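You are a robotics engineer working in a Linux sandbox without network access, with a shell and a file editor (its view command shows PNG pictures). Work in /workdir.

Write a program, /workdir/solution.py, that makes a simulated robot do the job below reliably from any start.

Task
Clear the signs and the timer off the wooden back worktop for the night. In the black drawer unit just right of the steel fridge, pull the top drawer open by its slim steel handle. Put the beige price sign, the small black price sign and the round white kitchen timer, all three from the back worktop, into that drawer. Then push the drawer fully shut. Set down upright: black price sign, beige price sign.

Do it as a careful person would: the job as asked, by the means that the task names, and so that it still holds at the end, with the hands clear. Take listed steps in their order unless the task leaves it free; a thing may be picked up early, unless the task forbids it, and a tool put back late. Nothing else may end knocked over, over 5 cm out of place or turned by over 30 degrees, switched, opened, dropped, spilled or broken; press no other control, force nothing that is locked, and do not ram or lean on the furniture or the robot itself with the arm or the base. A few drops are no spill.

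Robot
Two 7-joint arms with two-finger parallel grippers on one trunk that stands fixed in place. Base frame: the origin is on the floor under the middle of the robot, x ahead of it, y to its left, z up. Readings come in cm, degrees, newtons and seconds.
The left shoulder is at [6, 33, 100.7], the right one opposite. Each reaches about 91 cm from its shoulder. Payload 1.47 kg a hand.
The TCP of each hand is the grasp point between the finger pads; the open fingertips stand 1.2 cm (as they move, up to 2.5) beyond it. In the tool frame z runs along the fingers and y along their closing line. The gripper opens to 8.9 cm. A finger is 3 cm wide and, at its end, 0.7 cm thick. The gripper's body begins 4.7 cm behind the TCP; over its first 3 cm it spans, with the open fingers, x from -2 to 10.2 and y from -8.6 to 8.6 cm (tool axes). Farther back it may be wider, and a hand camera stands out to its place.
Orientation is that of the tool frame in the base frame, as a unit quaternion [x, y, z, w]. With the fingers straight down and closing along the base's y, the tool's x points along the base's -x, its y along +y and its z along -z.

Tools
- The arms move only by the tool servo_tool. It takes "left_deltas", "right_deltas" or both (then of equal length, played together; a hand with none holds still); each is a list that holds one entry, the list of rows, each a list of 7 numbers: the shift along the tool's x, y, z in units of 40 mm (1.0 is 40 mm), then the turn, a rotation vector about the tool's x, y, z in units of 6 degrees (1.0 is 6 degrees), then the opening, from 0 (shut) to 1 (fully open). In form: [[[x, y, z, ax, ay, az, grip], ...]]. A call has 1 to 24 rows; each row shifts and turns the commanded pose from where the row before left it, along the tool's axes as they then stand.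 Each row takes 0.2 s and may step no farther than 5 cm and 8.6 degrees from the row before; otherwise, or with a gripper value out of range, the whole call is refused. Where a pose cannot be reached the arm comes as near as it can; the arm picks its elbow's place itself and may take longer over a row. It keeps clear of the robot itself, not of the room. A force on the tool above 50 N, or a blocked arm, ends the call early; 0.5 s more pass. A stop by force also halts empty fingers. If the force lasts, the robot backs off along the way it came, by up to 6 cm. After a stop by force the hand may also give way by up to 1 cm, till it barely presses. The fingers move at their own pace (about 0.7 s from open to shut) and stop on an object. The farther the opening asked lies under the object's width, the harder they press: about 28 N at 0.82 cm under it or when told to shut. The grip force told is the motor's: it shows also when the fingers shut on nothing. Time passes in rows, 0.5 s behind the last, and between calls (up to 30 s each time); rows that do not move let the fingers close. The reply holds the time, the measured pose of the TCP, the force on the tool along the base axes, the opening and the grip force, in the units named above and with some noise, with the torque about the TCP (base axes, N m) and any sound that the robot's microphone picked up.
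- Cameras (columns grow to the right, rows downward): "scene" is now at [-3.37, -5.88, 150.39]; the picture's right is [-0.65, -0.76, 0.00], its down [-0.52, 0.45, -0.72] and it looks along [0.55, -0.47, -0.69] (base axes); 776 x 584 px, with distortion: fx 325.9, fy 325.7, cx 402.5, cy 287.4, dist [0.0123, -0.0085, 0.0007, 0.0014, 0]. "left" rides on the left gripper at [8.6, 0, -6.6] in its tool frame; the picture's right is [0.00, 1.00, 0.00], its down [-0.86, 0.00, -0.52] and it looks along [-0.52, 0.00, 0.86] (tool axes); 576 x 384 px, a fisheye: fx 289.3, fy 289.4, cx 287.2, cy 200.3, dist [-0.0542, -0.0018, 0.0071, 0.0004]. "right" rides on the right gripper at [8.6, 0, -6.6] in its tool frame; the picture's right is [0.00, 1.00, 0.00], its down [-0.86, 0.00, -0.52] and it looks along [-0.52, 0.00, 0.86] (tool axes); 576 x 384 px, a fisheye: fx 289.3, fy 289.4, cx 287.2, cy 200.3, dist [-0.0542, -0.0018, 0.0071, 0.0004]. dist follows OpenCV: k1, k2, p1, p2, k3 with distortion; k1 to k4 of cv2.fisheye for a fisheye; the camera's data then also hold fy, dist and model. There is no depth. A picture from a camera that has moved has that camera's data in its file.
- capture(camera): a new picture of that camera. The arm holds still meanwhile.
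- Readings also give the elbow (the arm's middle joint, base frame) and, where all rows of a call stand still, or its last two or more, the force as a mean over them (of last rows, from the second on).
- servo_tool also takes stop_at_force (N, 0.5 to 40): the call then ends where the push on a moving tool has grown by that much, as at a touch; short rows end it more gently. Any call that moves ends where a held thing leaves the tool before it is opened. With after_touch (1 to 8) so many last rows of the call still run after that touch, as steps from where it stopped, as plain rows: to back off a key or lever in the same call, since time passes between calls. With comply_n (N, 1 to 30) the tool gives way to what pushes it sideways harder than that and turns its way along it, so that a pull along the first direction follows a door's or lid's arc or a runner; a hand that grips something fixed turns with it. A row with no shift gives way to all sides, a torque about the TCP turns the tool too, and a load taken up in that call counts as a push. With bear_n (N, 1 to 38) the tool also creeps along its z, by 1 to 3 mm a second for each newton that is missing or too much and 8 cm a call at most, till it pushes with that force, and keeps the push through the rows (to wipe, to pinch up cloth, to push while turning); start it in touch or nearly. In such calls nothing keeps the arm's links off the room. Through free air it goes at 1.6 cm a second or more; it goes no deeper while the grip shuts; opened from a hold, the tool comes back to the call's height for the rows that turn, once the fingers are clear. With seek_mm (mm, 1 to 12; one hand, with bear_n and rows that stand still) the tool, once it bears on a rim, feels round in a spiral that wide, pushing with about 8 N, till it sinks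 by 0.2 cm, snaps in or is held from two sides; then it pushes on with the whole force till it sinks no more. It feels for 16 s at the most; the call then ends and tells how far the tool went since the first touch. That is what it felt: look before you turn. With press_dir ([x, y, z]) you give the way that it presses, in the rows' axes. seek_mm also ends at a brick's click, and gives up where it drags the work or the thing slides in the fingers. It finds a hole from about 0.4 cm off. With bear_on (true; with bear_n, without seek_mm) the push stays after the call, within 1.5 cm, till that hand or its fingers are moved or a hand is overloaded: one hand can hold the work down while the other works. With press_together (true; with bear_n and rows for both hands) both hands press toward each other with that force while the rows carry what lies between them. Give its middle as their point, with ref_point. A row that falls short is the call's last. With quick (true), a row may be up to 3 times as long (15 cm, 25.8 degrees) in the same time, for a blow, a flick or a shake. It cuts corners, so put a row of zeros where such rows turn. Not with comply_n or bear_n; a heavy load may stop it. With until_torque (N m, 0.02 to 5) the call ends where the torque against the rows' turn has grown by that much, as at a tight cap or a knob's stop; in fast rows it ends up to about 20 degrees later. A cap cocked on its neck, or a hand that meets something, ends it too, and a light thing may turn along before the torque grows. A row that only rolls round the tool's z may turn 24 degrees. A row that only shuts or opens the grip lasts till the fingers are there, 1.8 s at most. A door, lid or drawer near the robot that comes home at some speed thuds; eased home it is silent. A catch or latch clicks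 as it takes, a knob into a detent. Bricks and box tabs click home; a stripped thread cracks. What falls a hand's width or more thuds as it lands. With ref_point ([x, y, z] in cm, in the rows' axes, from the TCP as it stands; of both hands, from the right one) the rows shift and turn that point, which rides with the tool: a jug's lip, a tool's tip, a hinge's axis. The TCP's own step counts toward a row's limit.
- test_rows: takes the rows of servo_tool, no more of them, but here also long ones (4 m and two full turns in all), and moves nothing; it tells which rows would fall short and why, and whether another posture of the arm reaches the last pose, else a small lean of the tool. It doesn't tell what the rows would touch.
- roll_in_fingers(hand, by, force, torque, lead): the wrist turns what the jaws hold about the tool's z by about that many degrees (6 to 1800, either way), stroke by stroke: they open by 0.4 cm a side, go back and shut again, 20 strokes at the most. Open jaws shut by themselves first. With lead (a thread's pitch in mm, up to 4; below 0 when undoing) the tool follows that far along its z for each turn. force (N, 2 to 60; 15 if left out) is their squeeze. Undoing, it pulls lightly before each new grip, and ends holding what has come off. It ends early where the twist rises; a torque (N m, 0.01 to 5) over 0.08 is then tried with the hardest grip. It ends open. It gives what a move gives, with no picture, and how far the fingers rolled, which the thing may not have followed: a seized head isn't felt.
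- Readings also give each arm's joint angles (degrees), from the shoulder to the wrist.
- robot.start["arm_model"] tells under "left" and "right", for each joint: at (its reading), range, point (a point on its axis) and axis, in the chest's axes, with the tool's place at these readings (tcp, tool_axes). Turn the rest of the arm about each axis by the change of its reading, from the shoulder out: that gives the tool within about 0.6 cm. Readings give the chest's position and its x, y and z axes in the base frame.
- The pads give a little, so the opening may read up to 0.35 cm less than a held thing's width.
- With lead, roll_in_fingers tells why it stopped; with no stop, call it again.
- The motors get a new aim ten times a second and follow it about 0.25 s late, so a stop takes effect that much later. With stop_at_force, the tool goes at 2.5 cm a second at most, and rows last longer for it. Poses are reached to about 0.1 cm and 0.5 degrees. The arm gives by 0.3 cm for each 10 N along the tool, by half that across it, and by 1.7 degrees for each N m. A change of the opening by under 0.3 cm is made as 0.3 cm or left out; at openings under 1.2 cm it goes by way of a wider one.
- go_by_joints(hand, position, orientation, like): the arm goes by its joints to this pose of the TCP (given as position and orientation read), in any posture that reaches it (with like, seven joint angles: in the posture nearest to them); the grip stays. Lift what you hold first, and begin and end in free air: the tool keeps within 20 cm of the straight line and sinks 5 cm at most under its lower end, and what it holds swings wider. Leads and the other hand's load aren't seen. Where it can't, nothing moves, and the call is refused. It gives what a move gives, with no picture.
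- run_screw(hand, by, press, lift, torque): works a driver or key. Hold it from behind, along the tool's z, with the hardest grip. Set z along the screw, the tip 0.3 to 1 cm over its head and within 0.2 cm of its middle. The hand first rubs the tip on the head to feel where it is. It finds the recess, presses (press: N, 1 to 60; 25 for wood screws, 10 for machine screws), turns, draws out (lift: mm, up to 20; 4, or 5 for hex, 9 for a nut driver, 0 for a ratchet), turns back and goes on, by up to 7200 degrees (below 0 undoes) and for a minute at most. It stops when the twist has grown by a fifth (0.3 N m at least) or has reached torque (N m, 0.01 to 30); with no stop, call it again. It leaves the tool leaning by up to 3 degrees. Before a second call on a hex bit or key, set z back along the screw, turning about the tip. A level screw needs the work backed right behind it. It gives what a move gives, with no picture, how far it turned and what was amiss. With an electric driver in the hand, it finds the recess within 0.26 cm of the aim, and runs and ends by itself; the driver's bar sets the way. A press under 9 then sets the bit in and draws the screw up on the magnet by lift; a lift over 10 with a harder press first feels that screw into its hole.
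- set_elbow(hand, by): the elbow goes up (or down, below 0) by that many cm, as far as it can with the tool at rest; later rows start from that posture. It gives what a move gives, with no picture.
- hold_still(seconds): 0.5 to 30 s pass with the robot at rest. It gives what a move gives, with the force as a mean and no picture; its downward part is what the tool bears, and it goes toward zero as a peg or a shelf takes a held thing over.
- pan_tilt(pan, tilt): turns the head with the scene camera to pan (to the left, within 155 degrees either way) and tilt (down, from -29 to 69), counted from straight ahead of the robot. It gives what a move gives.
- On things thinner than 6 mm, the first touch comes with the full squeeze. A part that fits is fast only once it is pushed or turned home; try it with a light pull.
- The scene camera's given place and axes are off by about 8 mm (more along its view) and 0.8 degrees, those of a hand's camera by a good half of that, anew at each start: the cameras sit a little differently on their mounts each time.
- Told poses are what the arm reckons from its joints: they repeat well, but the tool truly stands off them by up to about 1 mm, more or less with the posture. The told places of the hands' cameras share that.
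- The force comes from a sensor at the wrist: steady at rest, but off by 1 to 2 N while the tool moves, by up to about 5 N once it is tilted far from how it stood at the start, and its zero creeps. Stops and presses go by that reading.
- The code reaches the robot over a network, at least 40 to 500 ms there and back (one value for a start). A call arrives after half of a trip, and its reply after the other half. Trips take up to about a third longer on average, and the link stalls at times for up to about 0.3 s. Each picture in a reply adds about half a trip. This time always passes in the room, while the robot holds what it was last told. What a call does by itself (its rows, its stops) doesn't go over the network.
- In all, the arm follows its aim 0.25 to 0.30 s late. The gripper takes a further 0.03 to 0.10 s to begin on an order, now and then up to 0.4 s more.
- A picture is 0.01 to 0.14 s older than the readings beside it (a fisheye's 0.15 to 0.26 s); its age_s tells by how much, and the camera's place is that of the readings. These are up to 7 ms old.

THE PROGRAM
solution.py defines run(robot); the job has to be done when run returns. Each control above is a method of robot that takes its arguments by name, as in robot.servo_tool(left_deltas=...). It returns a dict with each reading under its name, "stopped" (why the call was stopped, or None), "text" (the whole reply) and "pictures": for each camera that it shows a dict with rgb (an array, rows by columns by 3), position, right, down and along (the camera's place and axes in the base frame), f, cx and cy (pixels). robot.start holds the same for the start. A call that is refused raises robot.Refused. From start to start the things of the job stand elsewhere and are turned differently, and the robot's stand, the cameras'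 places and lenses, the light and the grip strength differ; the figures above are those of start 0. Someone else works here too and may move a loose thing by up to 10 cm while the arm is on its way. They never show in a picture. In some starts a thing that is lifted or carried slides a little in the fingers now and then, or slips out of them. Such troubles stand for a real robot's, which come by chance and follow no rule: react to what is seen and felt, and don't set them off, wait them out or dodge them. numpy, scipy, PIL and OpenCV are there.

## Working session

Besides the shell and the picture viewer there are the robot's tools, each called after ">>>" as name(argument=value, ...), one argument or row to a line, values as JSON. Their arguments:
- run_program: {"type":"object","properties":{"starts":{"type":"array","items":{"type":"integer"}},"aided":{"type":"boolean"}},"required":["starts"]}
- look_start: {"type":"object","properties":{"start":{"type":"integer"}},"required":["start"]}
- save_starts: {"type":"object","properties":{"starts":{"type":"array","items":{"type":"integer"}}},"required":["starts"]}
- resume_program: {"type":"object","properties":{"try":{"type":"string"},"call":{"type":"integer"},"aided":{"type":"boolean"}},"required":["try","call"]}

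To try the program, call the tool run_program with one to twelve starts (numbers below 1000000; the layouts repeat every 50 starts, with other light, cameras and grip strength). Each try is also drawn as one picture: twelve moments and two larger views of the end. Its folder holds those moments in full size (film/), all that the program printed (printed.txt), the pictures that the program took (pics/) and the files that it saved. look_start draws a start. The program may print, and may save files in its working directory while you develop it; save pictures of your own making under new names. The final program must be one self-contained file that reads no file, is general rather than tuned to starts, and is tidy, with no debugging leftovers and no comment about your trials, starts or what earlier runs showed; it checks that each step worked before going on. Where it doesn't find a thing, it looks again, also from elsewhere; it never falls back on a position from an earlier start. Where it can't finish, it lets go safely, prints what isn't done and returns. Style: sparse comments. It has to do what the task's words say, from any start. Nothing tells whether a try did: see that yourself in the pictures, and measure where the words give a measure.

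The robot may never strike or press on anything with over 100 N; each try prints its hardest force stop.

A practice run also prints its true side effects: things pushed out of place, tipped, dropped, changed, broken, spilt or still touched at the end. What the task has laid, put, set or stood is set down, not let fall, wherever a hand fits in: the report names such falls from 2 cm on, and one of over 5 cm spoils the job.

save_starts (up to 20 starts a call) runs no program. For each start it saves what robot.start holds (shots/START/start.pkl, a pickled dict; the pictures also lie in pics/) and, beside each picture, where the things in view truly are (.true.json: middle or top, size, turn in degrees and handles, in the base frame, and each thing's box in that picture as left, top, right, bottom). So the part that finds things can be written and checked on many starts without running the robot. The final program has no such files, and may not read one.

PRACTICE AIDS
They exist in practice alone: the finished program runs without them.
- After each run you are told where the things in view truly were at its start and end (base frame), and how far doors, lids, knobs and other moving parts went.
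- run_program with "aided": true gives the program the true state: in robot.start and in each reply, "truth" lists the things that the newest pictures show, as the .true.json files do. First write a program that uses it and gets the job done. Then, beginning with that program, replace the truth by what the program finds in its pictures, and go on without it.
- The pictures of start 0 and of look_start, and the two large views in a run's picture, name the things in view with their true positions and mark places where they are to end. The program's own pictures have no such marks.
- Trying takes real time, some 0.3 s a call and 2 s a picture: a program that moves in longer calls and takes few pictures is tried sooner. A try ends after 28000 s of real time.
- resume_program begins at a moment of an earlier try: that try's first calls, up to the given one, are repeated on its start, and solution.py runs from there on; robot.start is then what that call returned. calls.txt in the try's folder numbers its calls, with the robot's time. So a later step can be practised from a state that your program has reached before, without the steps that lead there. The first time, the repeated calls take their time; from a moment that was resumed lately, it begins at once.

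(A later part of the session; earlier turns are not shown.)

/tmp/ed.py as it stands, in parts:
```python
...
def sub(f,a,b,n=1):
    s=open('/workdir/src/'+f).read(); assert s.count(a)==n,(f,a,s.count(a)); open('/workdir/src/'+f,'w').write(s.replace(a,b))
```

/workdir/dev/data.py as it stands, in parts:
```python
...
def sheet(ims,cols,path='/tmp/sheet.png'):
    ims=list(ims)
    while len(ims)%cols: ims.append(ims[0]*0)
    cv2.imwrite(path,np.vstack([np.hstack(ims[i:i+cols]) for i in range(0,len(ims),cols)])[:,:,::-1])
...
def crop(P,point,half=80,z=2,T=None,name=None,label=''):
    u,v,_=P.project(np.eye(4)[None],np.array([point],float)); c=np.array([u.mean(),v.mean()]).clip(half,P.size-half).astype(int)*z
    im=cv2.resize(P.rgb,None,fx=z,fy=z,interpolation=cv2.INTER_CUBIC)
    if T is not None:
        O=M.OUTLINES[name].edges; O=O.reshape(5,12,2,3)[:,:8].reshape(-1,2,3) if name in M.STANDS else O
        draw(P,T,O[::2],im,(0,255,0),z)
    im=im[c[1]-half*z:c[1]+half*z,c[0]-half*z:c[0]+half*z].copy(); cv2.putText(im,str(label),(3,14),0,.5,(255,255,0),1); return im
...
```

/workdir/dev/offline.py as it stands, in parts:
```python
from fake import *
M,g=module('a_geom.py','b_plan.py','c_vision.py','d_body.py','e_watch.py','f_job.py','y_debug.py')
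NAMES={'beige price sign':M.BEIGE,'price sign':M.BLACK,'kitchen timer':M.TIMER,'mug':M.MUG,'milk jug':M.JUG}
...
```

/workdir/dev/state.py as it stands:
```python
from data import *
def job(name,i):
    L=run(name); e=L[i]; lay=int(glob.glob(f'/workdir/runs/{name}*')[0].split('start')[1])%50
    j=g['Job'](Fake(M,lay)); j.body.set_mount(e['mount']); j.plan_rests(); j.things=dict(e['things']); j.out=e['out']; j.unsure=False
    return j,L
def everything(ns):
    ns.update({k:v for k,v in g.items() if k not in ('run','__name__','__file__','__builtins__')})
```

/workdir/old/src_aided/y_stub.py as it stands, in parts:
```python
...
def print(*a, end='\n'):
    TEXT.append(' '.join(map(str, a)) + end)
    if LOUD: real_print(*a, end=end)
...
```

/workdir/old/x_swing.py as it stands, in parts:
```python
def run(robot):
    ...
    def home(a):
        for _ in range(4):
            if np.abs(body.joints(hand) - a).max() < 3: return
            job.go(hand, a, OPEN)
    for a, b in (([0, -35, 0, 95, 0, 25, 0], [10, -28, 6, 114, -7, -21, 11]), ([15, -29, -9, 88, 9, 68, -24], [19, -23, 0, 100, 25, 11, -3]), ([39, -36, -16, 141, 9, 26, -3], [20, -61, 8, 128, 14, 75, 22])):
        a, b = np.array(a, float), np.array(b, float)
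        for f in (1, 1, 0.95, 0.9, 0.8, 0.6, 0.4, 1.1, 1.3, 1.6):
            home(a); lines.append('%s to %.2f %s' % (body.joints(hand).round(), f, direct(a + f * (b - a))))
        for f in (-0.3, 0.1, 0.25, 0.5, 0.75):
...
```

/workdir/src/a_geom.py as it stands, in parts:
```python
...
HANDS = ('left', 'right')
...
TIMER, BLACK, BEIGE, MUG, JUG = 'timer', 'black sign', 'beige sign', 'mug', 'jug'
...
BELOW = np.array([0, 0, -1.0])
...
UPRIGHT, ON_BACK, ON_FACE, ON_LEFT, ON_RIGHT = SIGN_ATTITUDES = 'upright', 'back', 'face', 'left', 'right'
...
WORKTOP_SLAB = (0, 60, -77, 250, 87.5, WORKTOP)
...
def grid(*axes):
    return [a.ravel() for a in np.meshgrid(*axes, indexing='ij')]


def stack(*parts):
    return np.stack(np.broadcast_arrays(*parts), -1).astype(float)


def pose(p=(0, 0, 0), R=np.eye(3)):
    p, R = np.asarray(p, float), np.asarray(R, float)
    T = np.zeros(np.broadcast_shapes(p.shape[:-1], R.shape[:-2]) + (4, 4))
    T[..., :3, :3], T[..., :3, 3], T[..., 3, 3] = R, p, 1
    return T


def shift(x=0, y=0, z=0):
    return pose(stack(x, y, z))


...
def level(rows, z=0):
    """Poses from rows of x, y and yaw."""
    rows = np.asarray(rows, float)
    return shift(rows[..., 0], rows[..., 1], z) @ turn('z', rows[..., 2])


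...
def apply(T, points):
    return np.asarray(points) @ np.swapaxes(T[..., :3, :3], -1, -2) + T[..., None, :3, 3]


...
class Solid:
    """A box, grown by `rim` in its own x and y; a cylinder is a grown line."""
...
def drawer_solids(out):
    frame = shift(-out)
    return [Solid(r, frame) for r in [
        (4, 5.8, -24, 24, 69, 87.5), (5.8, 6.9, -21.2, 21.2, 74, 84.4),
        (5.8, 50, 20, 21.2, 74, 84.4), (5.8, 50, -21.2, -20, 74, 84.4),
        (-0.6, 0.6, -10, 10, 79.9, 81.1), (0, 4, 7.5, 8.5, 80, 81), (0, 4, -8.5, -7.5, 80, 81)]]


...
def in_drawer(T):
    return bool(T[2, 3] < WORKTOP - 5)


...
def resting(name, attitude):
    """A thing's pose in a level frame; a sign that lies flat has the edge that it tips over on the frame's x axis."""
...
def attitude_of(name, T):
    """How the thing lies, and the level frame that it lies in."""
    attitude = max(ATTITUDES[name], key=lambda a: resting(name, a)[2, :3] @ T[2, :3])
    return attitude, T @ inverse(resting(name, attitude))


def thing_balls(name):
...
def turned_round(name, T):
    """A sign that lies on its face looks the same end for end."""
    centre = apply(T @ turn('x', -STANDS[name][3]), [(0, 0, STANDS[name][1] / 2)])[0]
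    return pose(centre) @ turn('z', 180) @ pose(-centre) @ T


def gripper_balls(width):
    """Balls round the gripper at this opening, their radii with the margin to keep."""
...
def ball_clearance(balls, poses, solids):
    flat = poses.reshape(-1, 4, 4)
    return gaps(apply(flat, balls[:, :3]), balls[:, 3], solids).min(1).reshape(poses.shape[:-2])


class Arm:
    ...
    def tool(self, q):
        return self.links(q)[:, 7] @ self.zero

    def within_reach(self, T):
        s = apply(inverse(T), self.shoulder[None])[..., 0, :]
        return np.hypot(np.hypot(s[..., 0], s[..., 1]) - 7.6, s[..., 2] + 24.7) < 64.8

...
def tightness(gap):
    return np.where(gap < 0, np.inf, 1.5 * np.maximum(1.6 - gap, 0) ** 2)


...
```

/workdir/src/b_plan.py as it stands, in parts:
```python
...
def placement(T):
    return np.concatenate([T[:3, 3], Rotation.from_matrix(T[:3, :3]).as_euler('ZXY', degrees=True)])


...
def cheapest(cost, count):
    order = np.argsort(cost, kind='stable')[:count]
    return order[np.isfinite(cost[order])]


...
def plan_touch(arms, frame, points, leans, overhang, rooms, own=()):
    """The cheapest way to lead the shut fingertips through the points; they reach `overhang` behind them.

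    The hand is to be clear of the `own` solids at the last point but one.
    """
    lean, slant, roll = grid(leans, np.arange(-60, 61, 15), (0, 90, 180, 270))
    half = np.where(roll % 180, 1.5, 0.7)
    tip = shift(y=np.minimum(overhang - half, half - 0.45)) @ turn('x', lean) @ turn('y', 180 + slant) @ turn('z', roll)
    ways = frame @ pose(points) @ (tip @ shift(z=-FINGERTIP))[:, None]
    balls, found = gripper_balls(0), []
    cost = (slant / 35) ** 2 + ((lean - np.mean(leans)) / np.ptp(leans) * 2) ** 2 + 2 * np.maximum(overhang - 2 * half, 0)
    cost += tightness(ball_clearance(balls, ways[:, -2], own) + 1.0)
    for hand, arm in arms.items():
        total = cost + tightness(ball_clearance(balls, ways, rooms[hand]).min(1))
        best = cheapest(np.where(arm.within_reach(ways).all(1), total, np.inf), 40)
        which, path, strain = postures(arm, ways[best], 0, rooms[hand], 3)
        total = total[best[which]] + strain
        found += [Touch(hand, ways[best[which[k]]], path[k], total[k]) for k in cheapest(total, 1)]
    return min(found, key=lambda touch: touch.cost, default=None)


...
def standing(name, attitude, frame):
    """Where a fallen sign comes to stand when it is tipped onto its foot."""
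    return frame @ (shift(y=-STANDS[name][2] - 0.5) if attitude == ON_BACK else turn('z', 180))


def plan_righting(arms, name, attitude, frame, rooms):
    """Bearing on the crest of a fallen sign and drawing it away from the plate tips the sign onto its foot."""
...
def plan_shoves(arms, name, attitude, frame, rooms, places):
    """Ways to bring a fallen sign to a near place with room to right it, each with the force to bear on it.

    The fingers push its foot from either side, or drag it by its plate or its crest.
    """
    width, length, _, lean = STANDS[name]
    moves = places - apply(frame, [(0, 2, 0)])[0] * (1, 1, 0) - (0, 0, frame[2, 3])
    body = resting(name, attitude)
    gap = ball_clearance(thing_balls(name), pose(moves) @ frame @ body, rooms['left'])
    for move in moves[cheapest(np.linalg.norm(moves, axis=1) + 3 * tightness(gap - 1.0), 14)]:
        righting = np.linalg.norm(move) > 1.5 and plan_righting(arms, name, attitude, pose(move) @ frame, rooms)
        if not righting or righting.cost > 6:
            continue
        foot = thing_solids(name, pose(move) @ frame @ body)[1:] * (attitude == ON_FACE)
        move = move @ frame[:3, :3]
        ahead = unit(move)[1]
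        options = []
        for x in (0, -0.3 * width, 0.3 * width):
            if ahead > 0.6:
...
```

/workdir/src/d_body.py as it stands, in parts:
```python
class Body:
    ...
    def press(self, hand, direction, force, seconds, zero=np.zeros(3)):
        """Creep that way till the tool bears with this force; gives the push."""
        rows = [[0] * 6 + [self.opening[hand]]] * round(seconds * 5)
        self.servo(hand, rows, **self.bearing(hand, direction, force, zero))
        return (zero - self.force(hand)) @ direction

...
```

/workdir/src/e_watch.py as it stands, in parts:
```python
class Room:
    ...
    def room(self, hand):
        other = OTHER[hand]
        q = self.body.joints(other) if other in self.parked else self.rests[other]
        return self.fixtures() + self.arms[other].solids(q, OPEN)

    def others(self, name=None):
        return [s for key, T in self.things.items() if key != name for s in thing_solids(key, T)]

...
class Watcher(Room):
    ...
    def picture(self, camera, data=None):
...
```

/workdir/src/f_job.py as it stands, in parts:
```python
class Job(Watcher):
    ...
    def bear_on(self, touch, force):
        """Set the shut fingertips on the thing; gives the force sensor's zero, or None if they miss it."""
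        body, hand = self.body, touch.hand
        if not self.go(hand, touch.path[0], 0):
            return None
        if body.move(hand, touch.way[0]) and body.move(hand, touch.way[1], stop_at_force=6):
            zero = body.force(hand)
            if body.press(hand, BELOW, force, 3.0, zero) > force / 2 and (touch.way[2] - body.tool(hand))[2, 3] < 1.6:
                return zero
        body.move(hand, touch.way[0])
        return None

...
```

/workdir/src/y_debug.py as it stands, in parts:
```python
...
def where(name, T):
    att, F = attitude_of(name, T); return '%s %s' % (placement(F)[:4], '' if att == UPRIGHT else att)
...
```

```bash
cd /workdir; python3 - <<'E'
import sys; sys.path[:0]=['/workdir/dev']
from state import *
everything(globals())
j,L=job('031_start77',24)
print(placement(j.body.mount), j.out)
for T in (j.things[BEIGE], turned_round(BEIGE,j.things[BEIGE])):
    att,frame=attitude_of(BEIGE,T); print(att,placement(frame))
    near = drawer_solids(j.out) + j.others(BEIGE) + [Solid(WORKTOP_SLAB)]
    j.parked=set()
    rooms = {hand: j.room(hand) + near for hand in HANDS}
    r=plan_righting(j.arms,BEIGE,att,frame,rooms)
    print(r and (r.hand,r.cost,r.way[:,:3,3],r.way[0,:3,:3].round(2)*10))
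print([ (t['name'],apply(j.body.mount,[t['centre']])[0],t) for t in L[24]['truth'] if 'beige' in t['name']])
ims=[crop(picture(L[i],L[-1]['mount']),(-10,1.5,78),110,1,label=i) for i in (21,22,23,24)]
sheet([cv2.resize(i,None,fx=1.4,fy=1.4) for i in ims],4)
E
grep -n "" runs/031_start77/calls.txt | sed -n 95,125p | tr '\n' ';'
```

```text
[-52.1  -8.9   0.   -0.2   0.    0. ] 28.999999999999993
face [ -7.1   4.   76.8 127.3   0.    0. ]
('left', np.float64(6.081220165996871), array([[-8.9,  4.2, 91.8],
       [-8.9,  4.2, 84.8],
       [-8.9,  4.2, 82.8],
       [-5.3,  6.9, 79.9],
       [-4.5,  7.5, 91.8]]), array([[-7.8, -5.9,  1.8],
       [-6. ,  6.4, -4.9],
       [ 1.7, -4.9, -8.5]]))
face [-13.7  -1.   76.8 -52.7   0.    0. ]
('left', np.float64(2.713953445072832), array([[-12.3,   0.1,  92.2],
       [-12.3,   0.1,  85.2],
       [-12.3,   0.1,  83.2],
       [-15.9,  -2.7,  80.3],
       [-16.7,  -3.3,  92.2]]), array([[  8. ,   6.1,   0. ],
       [  6.1,  -8. ,  -0. ],
       [  0. ,   0. , -10. ]]))
[('beige price sign', array([-10.6,   1.3,  78. ]), {'name': 'beige price sign', 'centre': [41.5, 10.4, 78.0], 'size': [12.0, 4.2, 8.1], 'yaw': -53.0, 'tilt': 102, 'foot_top_z': [75.1, 80.9]})]
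95:95 225.6 s go_by_joints;96:96 228.3 s go_by_joints;97:97 228.4 s capture;98:98 232.4 s go_by_joints;99:99 233.8 s go_by_joints;100:100 235.3 s go_by_joints;101:101 237.5 s servo_tool;102:102 240.0 s go_by_joints;103:103 241.7 s go_by_joints;104:104 249.1 s servo_tool;105:105 250.8 s servo_tool;106:106 252.5 s go_by_joints;107:107 254.0 s go_by_joints;108:108 255.7 s servo_tool;109:109 255.9 s capture;110:110 260.0 s go_by_joints;111:111 262.4 s go_by_joints;112:112 264.6 s go_by_joints;113:113 266.7 s go_by_joints;114:114 266.9 s capture;115:115 270.3 s go_by_joints;116:116 273.6 s go_by_joints;117:117 275.1 s servo_tool;118:118 276.9 s go_by_joints;119:119 279.6 s go_by_joints;120:120 281.3 s servo_tool;121:121 285.4 s servo_tool;122:122 289.1 s servo_tool;123:123 291.2 s servo_tool;124:124 292.9 s servo_tool;125:125 296.0 s go_by_joints;
```

View /tmp/sheet.png

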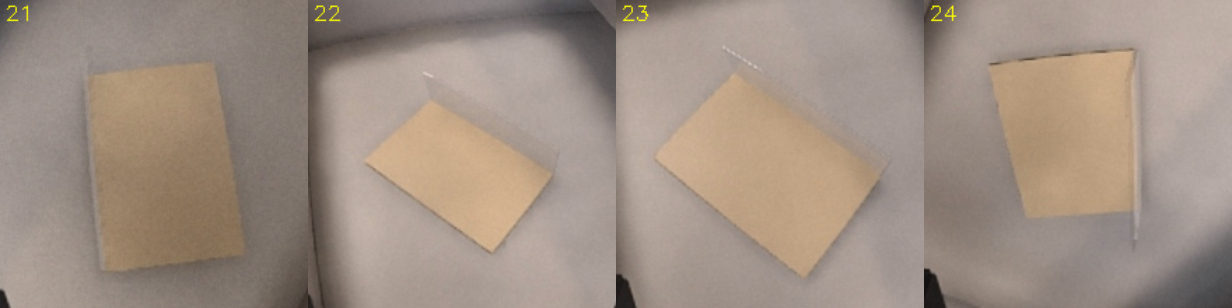

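```bash
cd /tmp; cat ed.py; python3 - <<'E'
from ed import sub
sub('f_job.py','''            if body.press(hand, BELOW, force, 3.0, zero) > force / 2 and (touch.way[2] - body.tool(hand))[2, 3] < 1.6:
                return zero
''','''            for _ in range(4):
                push = body.press(hand, BELOW, force, 3.0, zero)
                if (touch.way[2] - body.tool(hand))[2, 3] > 1.6:
                    break
                if push > force / 2:
                    return zero
''')
E
cd /workdir; python3 - <<'E'
import sys; sys.path[:0]=['/workdir/dev']
from state import *
everything(globals())
j,L=job('031_start72',20)
print(placement(j.body.mount), j.out, j.widest)
for T in (j.things[BEIGE], turned_round(BEIGE,j.things[BEIGE])):
    att,frame=attitude_of(BEIGE,T); print(att,placement(frame))
    near = drawer_solids(j.out) + j.others(BEIGE) + [Solid(WORKTOP_SLAB)]
    j.parked=set()
    rooms = {hand: j.room(hand) + near for hand in HANDS}
    print('upright clearance',ball_clearance(thing_balls(BEIGE), standing(BEIGE,att,frame)[None], rooms['left']))
    for dx in (-4,-2,0,2,4,6):
        row=[]
        for dy in (-3,0,3,6,9,12,15,18):
            F=shift(dx,dy)@frame
            g1=ball_clearance(thing_balls(BEIGE),(F@resting(BEIGE,att))[None],rooms['left'])[0]
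            r=plan_righting(j.arms,BEIGE,att,F,rooms)
            row.append('%4.1f/%4.1f'%(g1,r.cost if r else -1))
        print(dx,' '.join(row))
print([t for t in L[20]['truth'] if 'beige' in t['name']][0]['yaw']+45)
E
```

```text
import re
def sub(f,a,b,n=1):
    s=open('/workdir/src/'+f).read(); assert s.count(a)==n,(f,a,s.count(a)); open('/workdir/src/'+f,'w').write(s.replace(a,b))
[-52.1 -18.9   0.   45.    0.    0. ] 23.099999999999994 23.37037090328233
face [-13.2 -11.3  76.8 -65.9   0.    0. ]
upright clearance [-1.1]
-4 -0.9/-1.0 -0.9/-1.0 -0.9/-1.0 -0.9/-1.0 -0.9/-1.0 -0.9/-1.0 -0.9/-1.0 -0.9/-1.0
-2 -0.6/-1.0 -0.6/-1.0 -0.6/-1.0 -0.6/-1.0 -0.6/-1.0 -0.6/-1.0 -0.6/-1.0 -0.6/-1.0
0  0.3/-1.0  0.7/-1.0  0.7/-1.0  0.7/-1.0  0.7/-1.0  0.7/-1.0  0.7/-1.0  0.7/-1.0
2  0.3/-1.0  2.7/-1.0  2.7/-1.0  2.7/-1.0  2.7/-1.0  2.7/-1.0  2.7/-1.0  2.7/-1.0
4  0.3/-1.0  3.0/-1.0  3.0/-1.0  3.0/-1.0  3.0/-1.0  3.0/-1.0  3.0/-1.0  3.0/-1.0
6  0.3/-1.0  1.3/-1.0  1.3/-1.0  1.3/-1.0  1.3/-1.0  1.3/-1.0  1.3/-1.0  1.3/-1.0
face [ -5.6  -7.9  76.8 114.1   0.    0. ]
upright clearance [3.]
-4 -0.9/-1.0 -0.9/-1.0 -0.9/-1.0 -0.9/-1.0 -0.9/-1.0 -0.9/-1.0 -0.9/-1.0 -0.9/-1.0
-2 -0.6/-1.0 -0.6/-1.0 -0.6/-1.0 -0.6/-1.0 -0.6/-1.0 -0.6/-1.0 -0.6/-1.0 -0.6/-1.0
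0  0.3/-1.0  0.7/-1.0  0.7/-1.0  0.7/-1.0  0.7/-1.0  0.7/-1.0  0.7/-1.0  0.7/-1.0
2  0.3/-1.0  2.7/-1.0  2.7/-1.0  2.7/-1.0  2.7/-1.0  2.7/-1.0  2.7/-1.0  2.7/-1.0
4  0.3/-1.0  3.0/-1.0  3.0/-1.0  3.0/-1.0  3.0/-1.0  3.0/-1.0  3.0/-1.0  3.0/-1.0
6  0.3/-1.0  1.3/-1.0  1.3/-1.0  1.3/-1.0  1.3/-1.0  1.3/-1.0  1.3/-1.0  1.3/-1.0
-67.0
```

```bash
cd /tmp; python3 - <<'E'
from ed import sub
sub('b_plan.py','''    gap = ball_clearance(thing_balls(name), pose(moves) @ frame @ body, rooms['left'])
    for move in moves[cheapest(np.linalg.norm(moves, axis=1) + 3 * tightness(gap - 1.0), 14)]:
''','''    gap = ball_clearance(thing_balls(name), pose(np.linspace(moves / 4, moves, 7)) @ frame @ body, rooms['left'])
    cost = np.linalg.norm(moves, axis=1) + 3 * tightness(gap[-1] - 1.0) + 30 * np.maximum(-gap.min(0), 0)
    for move in moves[cheapest(cost, 14)]:
''')
sub('b_plan.py','''    balls, found = gripper_balls(0), []
''','''    balls, fine, found = gripper_balls(0), np.linspace(ways[:, :-1], ways[:, 1:], 5, axis=2), []
''')
sub('b_plan.py','''tightness(ball_clearance(balls, ways, rooms[hand]).min(1))
        best = cheapest(np.where(arm.within_reach(ways).all(1), total, np.inf), 40)''','''tightness(ball_clearance(balls, fine, rooms[hand]).min((1, 2)))
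        best = cheapest(np.where(arm.within_reach(ways).all(1), total, np.inf), 40)''')
E
cd /workdir; dev/build.sh a_geom.py b_plan.py c_vision.py d_body.py e_watch.py f_job.py y_debug.py; python3 - <<'E'
import sys; sys.path[:0]=['/workdir/dev']
from state import *
everything(globals())
for rn,i,name in (('031_start76',18,BEIGE),('031_start77',18,BEIGE)):
    j,L=job(rn,i+1)
    j.things[name]=level((29.6,-23.2,-146.1),91)@resting(name,ON_FACE) if '76' in rn else level((-8.8,6.3,127),76.8)@resting(name,ON_FACE)
    att,frame=attitude_of(name,j.things[name]); inside=in_drawer(frame)
    near = drawer_solids(j.out) + j.others(name) + [Solid(WORKTOP_SLAB)] * inside
    rooms = {hand: j.room(hand) + near for hand in HANDS}
    x, y = grid(np.arange(11 - j.out, -3, 2.0) if inside else np.arange(7, 24, 3.0), np.arange(-14, 15, 3.5))
    t=time.time()
    for s,f in islice(plan_shoves(j.arms,name,att,frame,rooms,stack(x,y,frame[2,3])),3): print(s.hand,s.cost,f,(s.way[3]-s.way[2])[:3,3],time.time()-t)
E
```

```text
1759 /workdir/solution.py
right 0.3316696828961673 5 [ 0.4 -5.1  0. ] 0.5370464324951172
right 0.10331908268759978 0 [-2.3 -2.1  0. ] 0.8371772766113281
```

```bash
cd /workdir; python3 - <<'E'
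import sys; sys.path[:0]=['/workdir/dev']
from state import *
everything(globals())
name=BEIGE
for rem in ((),(TIMER,),(TIMER,BLACK)):
    j,L=job('031_start76',19)
    j.things[name]=level((29.6,-23.2,-146.1),91)@resting(name,ON_FACE)
    for r in rem: del j.things[r]
    for T in (j.things[name],turned_round(name,j.things[name])):
        att,frame=attitude_of(name,T); inside=in_drawer(frame)
        near = drawer_solids(j.out) + j.others(name) + [Solid(WORKTOP_SLAB)] * inside
        rooms = {hand: j.room(hand) + near for hand in HANDS}
        x, y = grid(np.arange(11 - j.out, -3, 2.0) if inside else np.arange(7, 24, 3.0), np.arange(-14, 15, 3.5))
        t=time.time(); print(rem,placement(frame)[:4])
        for s,f in islice(plan_shoves(j.arms,name,att,frame,rooms,stack(x,y,frame[2,3])),3): print('  ',s.hand,s.cost,f,(s.way[3]-s.way[2])[:3,3],time.time()-t)
E
```

```text
() [  29.6  -23.2   91.  -146.1]
() [ 34.2 -30.   91.   33.9]
   right 4.98040723664926 5 [-26.1  24.9   0. ] 6.280771255493164
('timer',) [  29.6  -23.2   91.  -146.1]
   right 8.130816789121425 5 [-11.7  10.9   0. ] 0.3366076946258545
   right 9.77198408933393 5 [-14.7  10.9   0. ] 0.6607208251953125
   right 10.132146366050787 5 [-14.7  14.4   0. ] 2.4037716388702393
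('timer',) [ 34.2 -30.   91.   33.9]
   right 2.07554883410184 5 [-20.1  17.9   0. ] 0.47121524810791016
   right 2.3369991831366175 5 [-23.1  17.9   0. ] 0.9373445510864258
   right 2.028837418635781 5 [-20.1  21.4   0. ] 1.3628013134002686
('timer', 'black sign') [  29.6  -23.2   91.  -146.1]
   right 9.303809835079894 5 [-8.7 10.9  0. ] 0.2618367671966553
   right 8.130816789121425 5 [-11.7  10.9   0. ] 0.51827073097229
   right 9.707517008984567 5 [-8.7 14.4  0. ] 0.78818678855896
('timer', 'black sign') [ 34.2 -30.   91.   33.9]
   right 2.960990720297932 5 [-11.1  21.4   0. ] 0.41907358169555664
   right 2.990998403407521 5 [-14.1  21.4   0. ] 0.7509241104125977
   right 1.8235715032925268 5 [-20.1  17.9   0. ] 1.0208113193511963
```

```bash
cd /workdir; ls runs | sed 's/_start.*//' | uniq -c | tr '\n' ';'; for f in runs/*/notes.txt; do awk -v f=$(basename $(dirname $f)) '/^plan/{p=$0} /^picked|^NOT PICKED|^ALARM/{ if (p!="" && p !~ /\[ *-?0\. +-?0\.\]/) print f, p, "=>", $1, $2; p="" }' $f; done | sed 's/ \+/ /g; s/ sign//g' | cut -d' ' -f1,3-11,17- | cut -c1-110
```

```text
      1 003;      1 004;      1 005;      1 006;      1 007;      1 008;      1 009;      1 010;      1 011;      8 012;      1 013;      1 014;      1 015;      1 016;      1 017;      1 018;     12 019;      1 020;      1 021;     12 022;      1 023;      1 024;      1 025;     10 026;      1 027;      1 028;      8 029;      6 030;      6 031;026_start52 beige right 11.22 8.90 pitch 46.00 [ 0. 56.] -165. ] cpu 3 => picked beige
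026_start52 black right 4.64 6.80 pitch 52.00 [-15. 12.] 2.25 ] cpu 3 => picked black
026_start55 beige left 2.37 4.60 pitch 66.00 [ 0. -12.] 60. ] cpu 5 => picked beige
026_start55 black left 4.37 6.80 pitch 82.00 [ 0. 24.] -105. ] cpu 6 => picked black
026_start56 beige left 5.51 6.80 pitch 52.00 [ 0. -24.] 120. ] cpu 9 => picked beige
026_start57 beige right 4.48 6.80 pitch 78.00 [ 0. 24.] -120. ] cpu 3 => picked beige
026_start57 black right 7.15 6.80 pitch 40.00 [15. 24.] 3.96 ] cpu 15 => picked black
026_start59 black right 7.86 6.80 pitch 48.00 [ 0. 36.] 120. ] cpu 6 => picked black
026_start60 black right 8.08 6.80 pitch 52.00 [-15. 24.] 5.22 ] cpu 11 => picked black
029_start62 black left 6.71 6.80 pitch 70.00 [ 0. 36.] ] cpu 10 => picked black
029_start63 beige right 10.02 8.90 pitch 41.00 [-15. 46.] 4.29 ] cpu 11 => picked beige
029_start68 beige right 5.03 4.60 pitch 56.00 [ 0. -12.] -105. ] cpu 9 => picked beige
030_start63 beige left 10.53 8.90 pitch 49.00 [-15. 46.] 3.83 ] cpu 10 => picked beige
030_start67 beige left 11.28 8.90 pitch 45.00 [ 0. 56.] -135. ] cpu 3 => picked beige
030_start73 beige right 13.29 4.60 pitch 56.00 [ 0. 36.] -105. ] cpu 5 => picked beige
031_start74 beige right 6.35 6.80 pitch 73.00 [-15. 24.] 3.58 ] cpu 7 => picked beige
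031_start76 beige left 11.02 8.90 pitch 49.00 [15. 46.] 4.84 cpu 15 => ALARM beige
031_start76 beige right 18.44 8.90 pitch 41.00 [-45. 56.] 4.56 ] cpu 3 => NOT PICKED
031_start77 beige right 4.07 6.80 pitch 78.00 [ 0. 24.] -135. ] cpu 4 => picked beige
```

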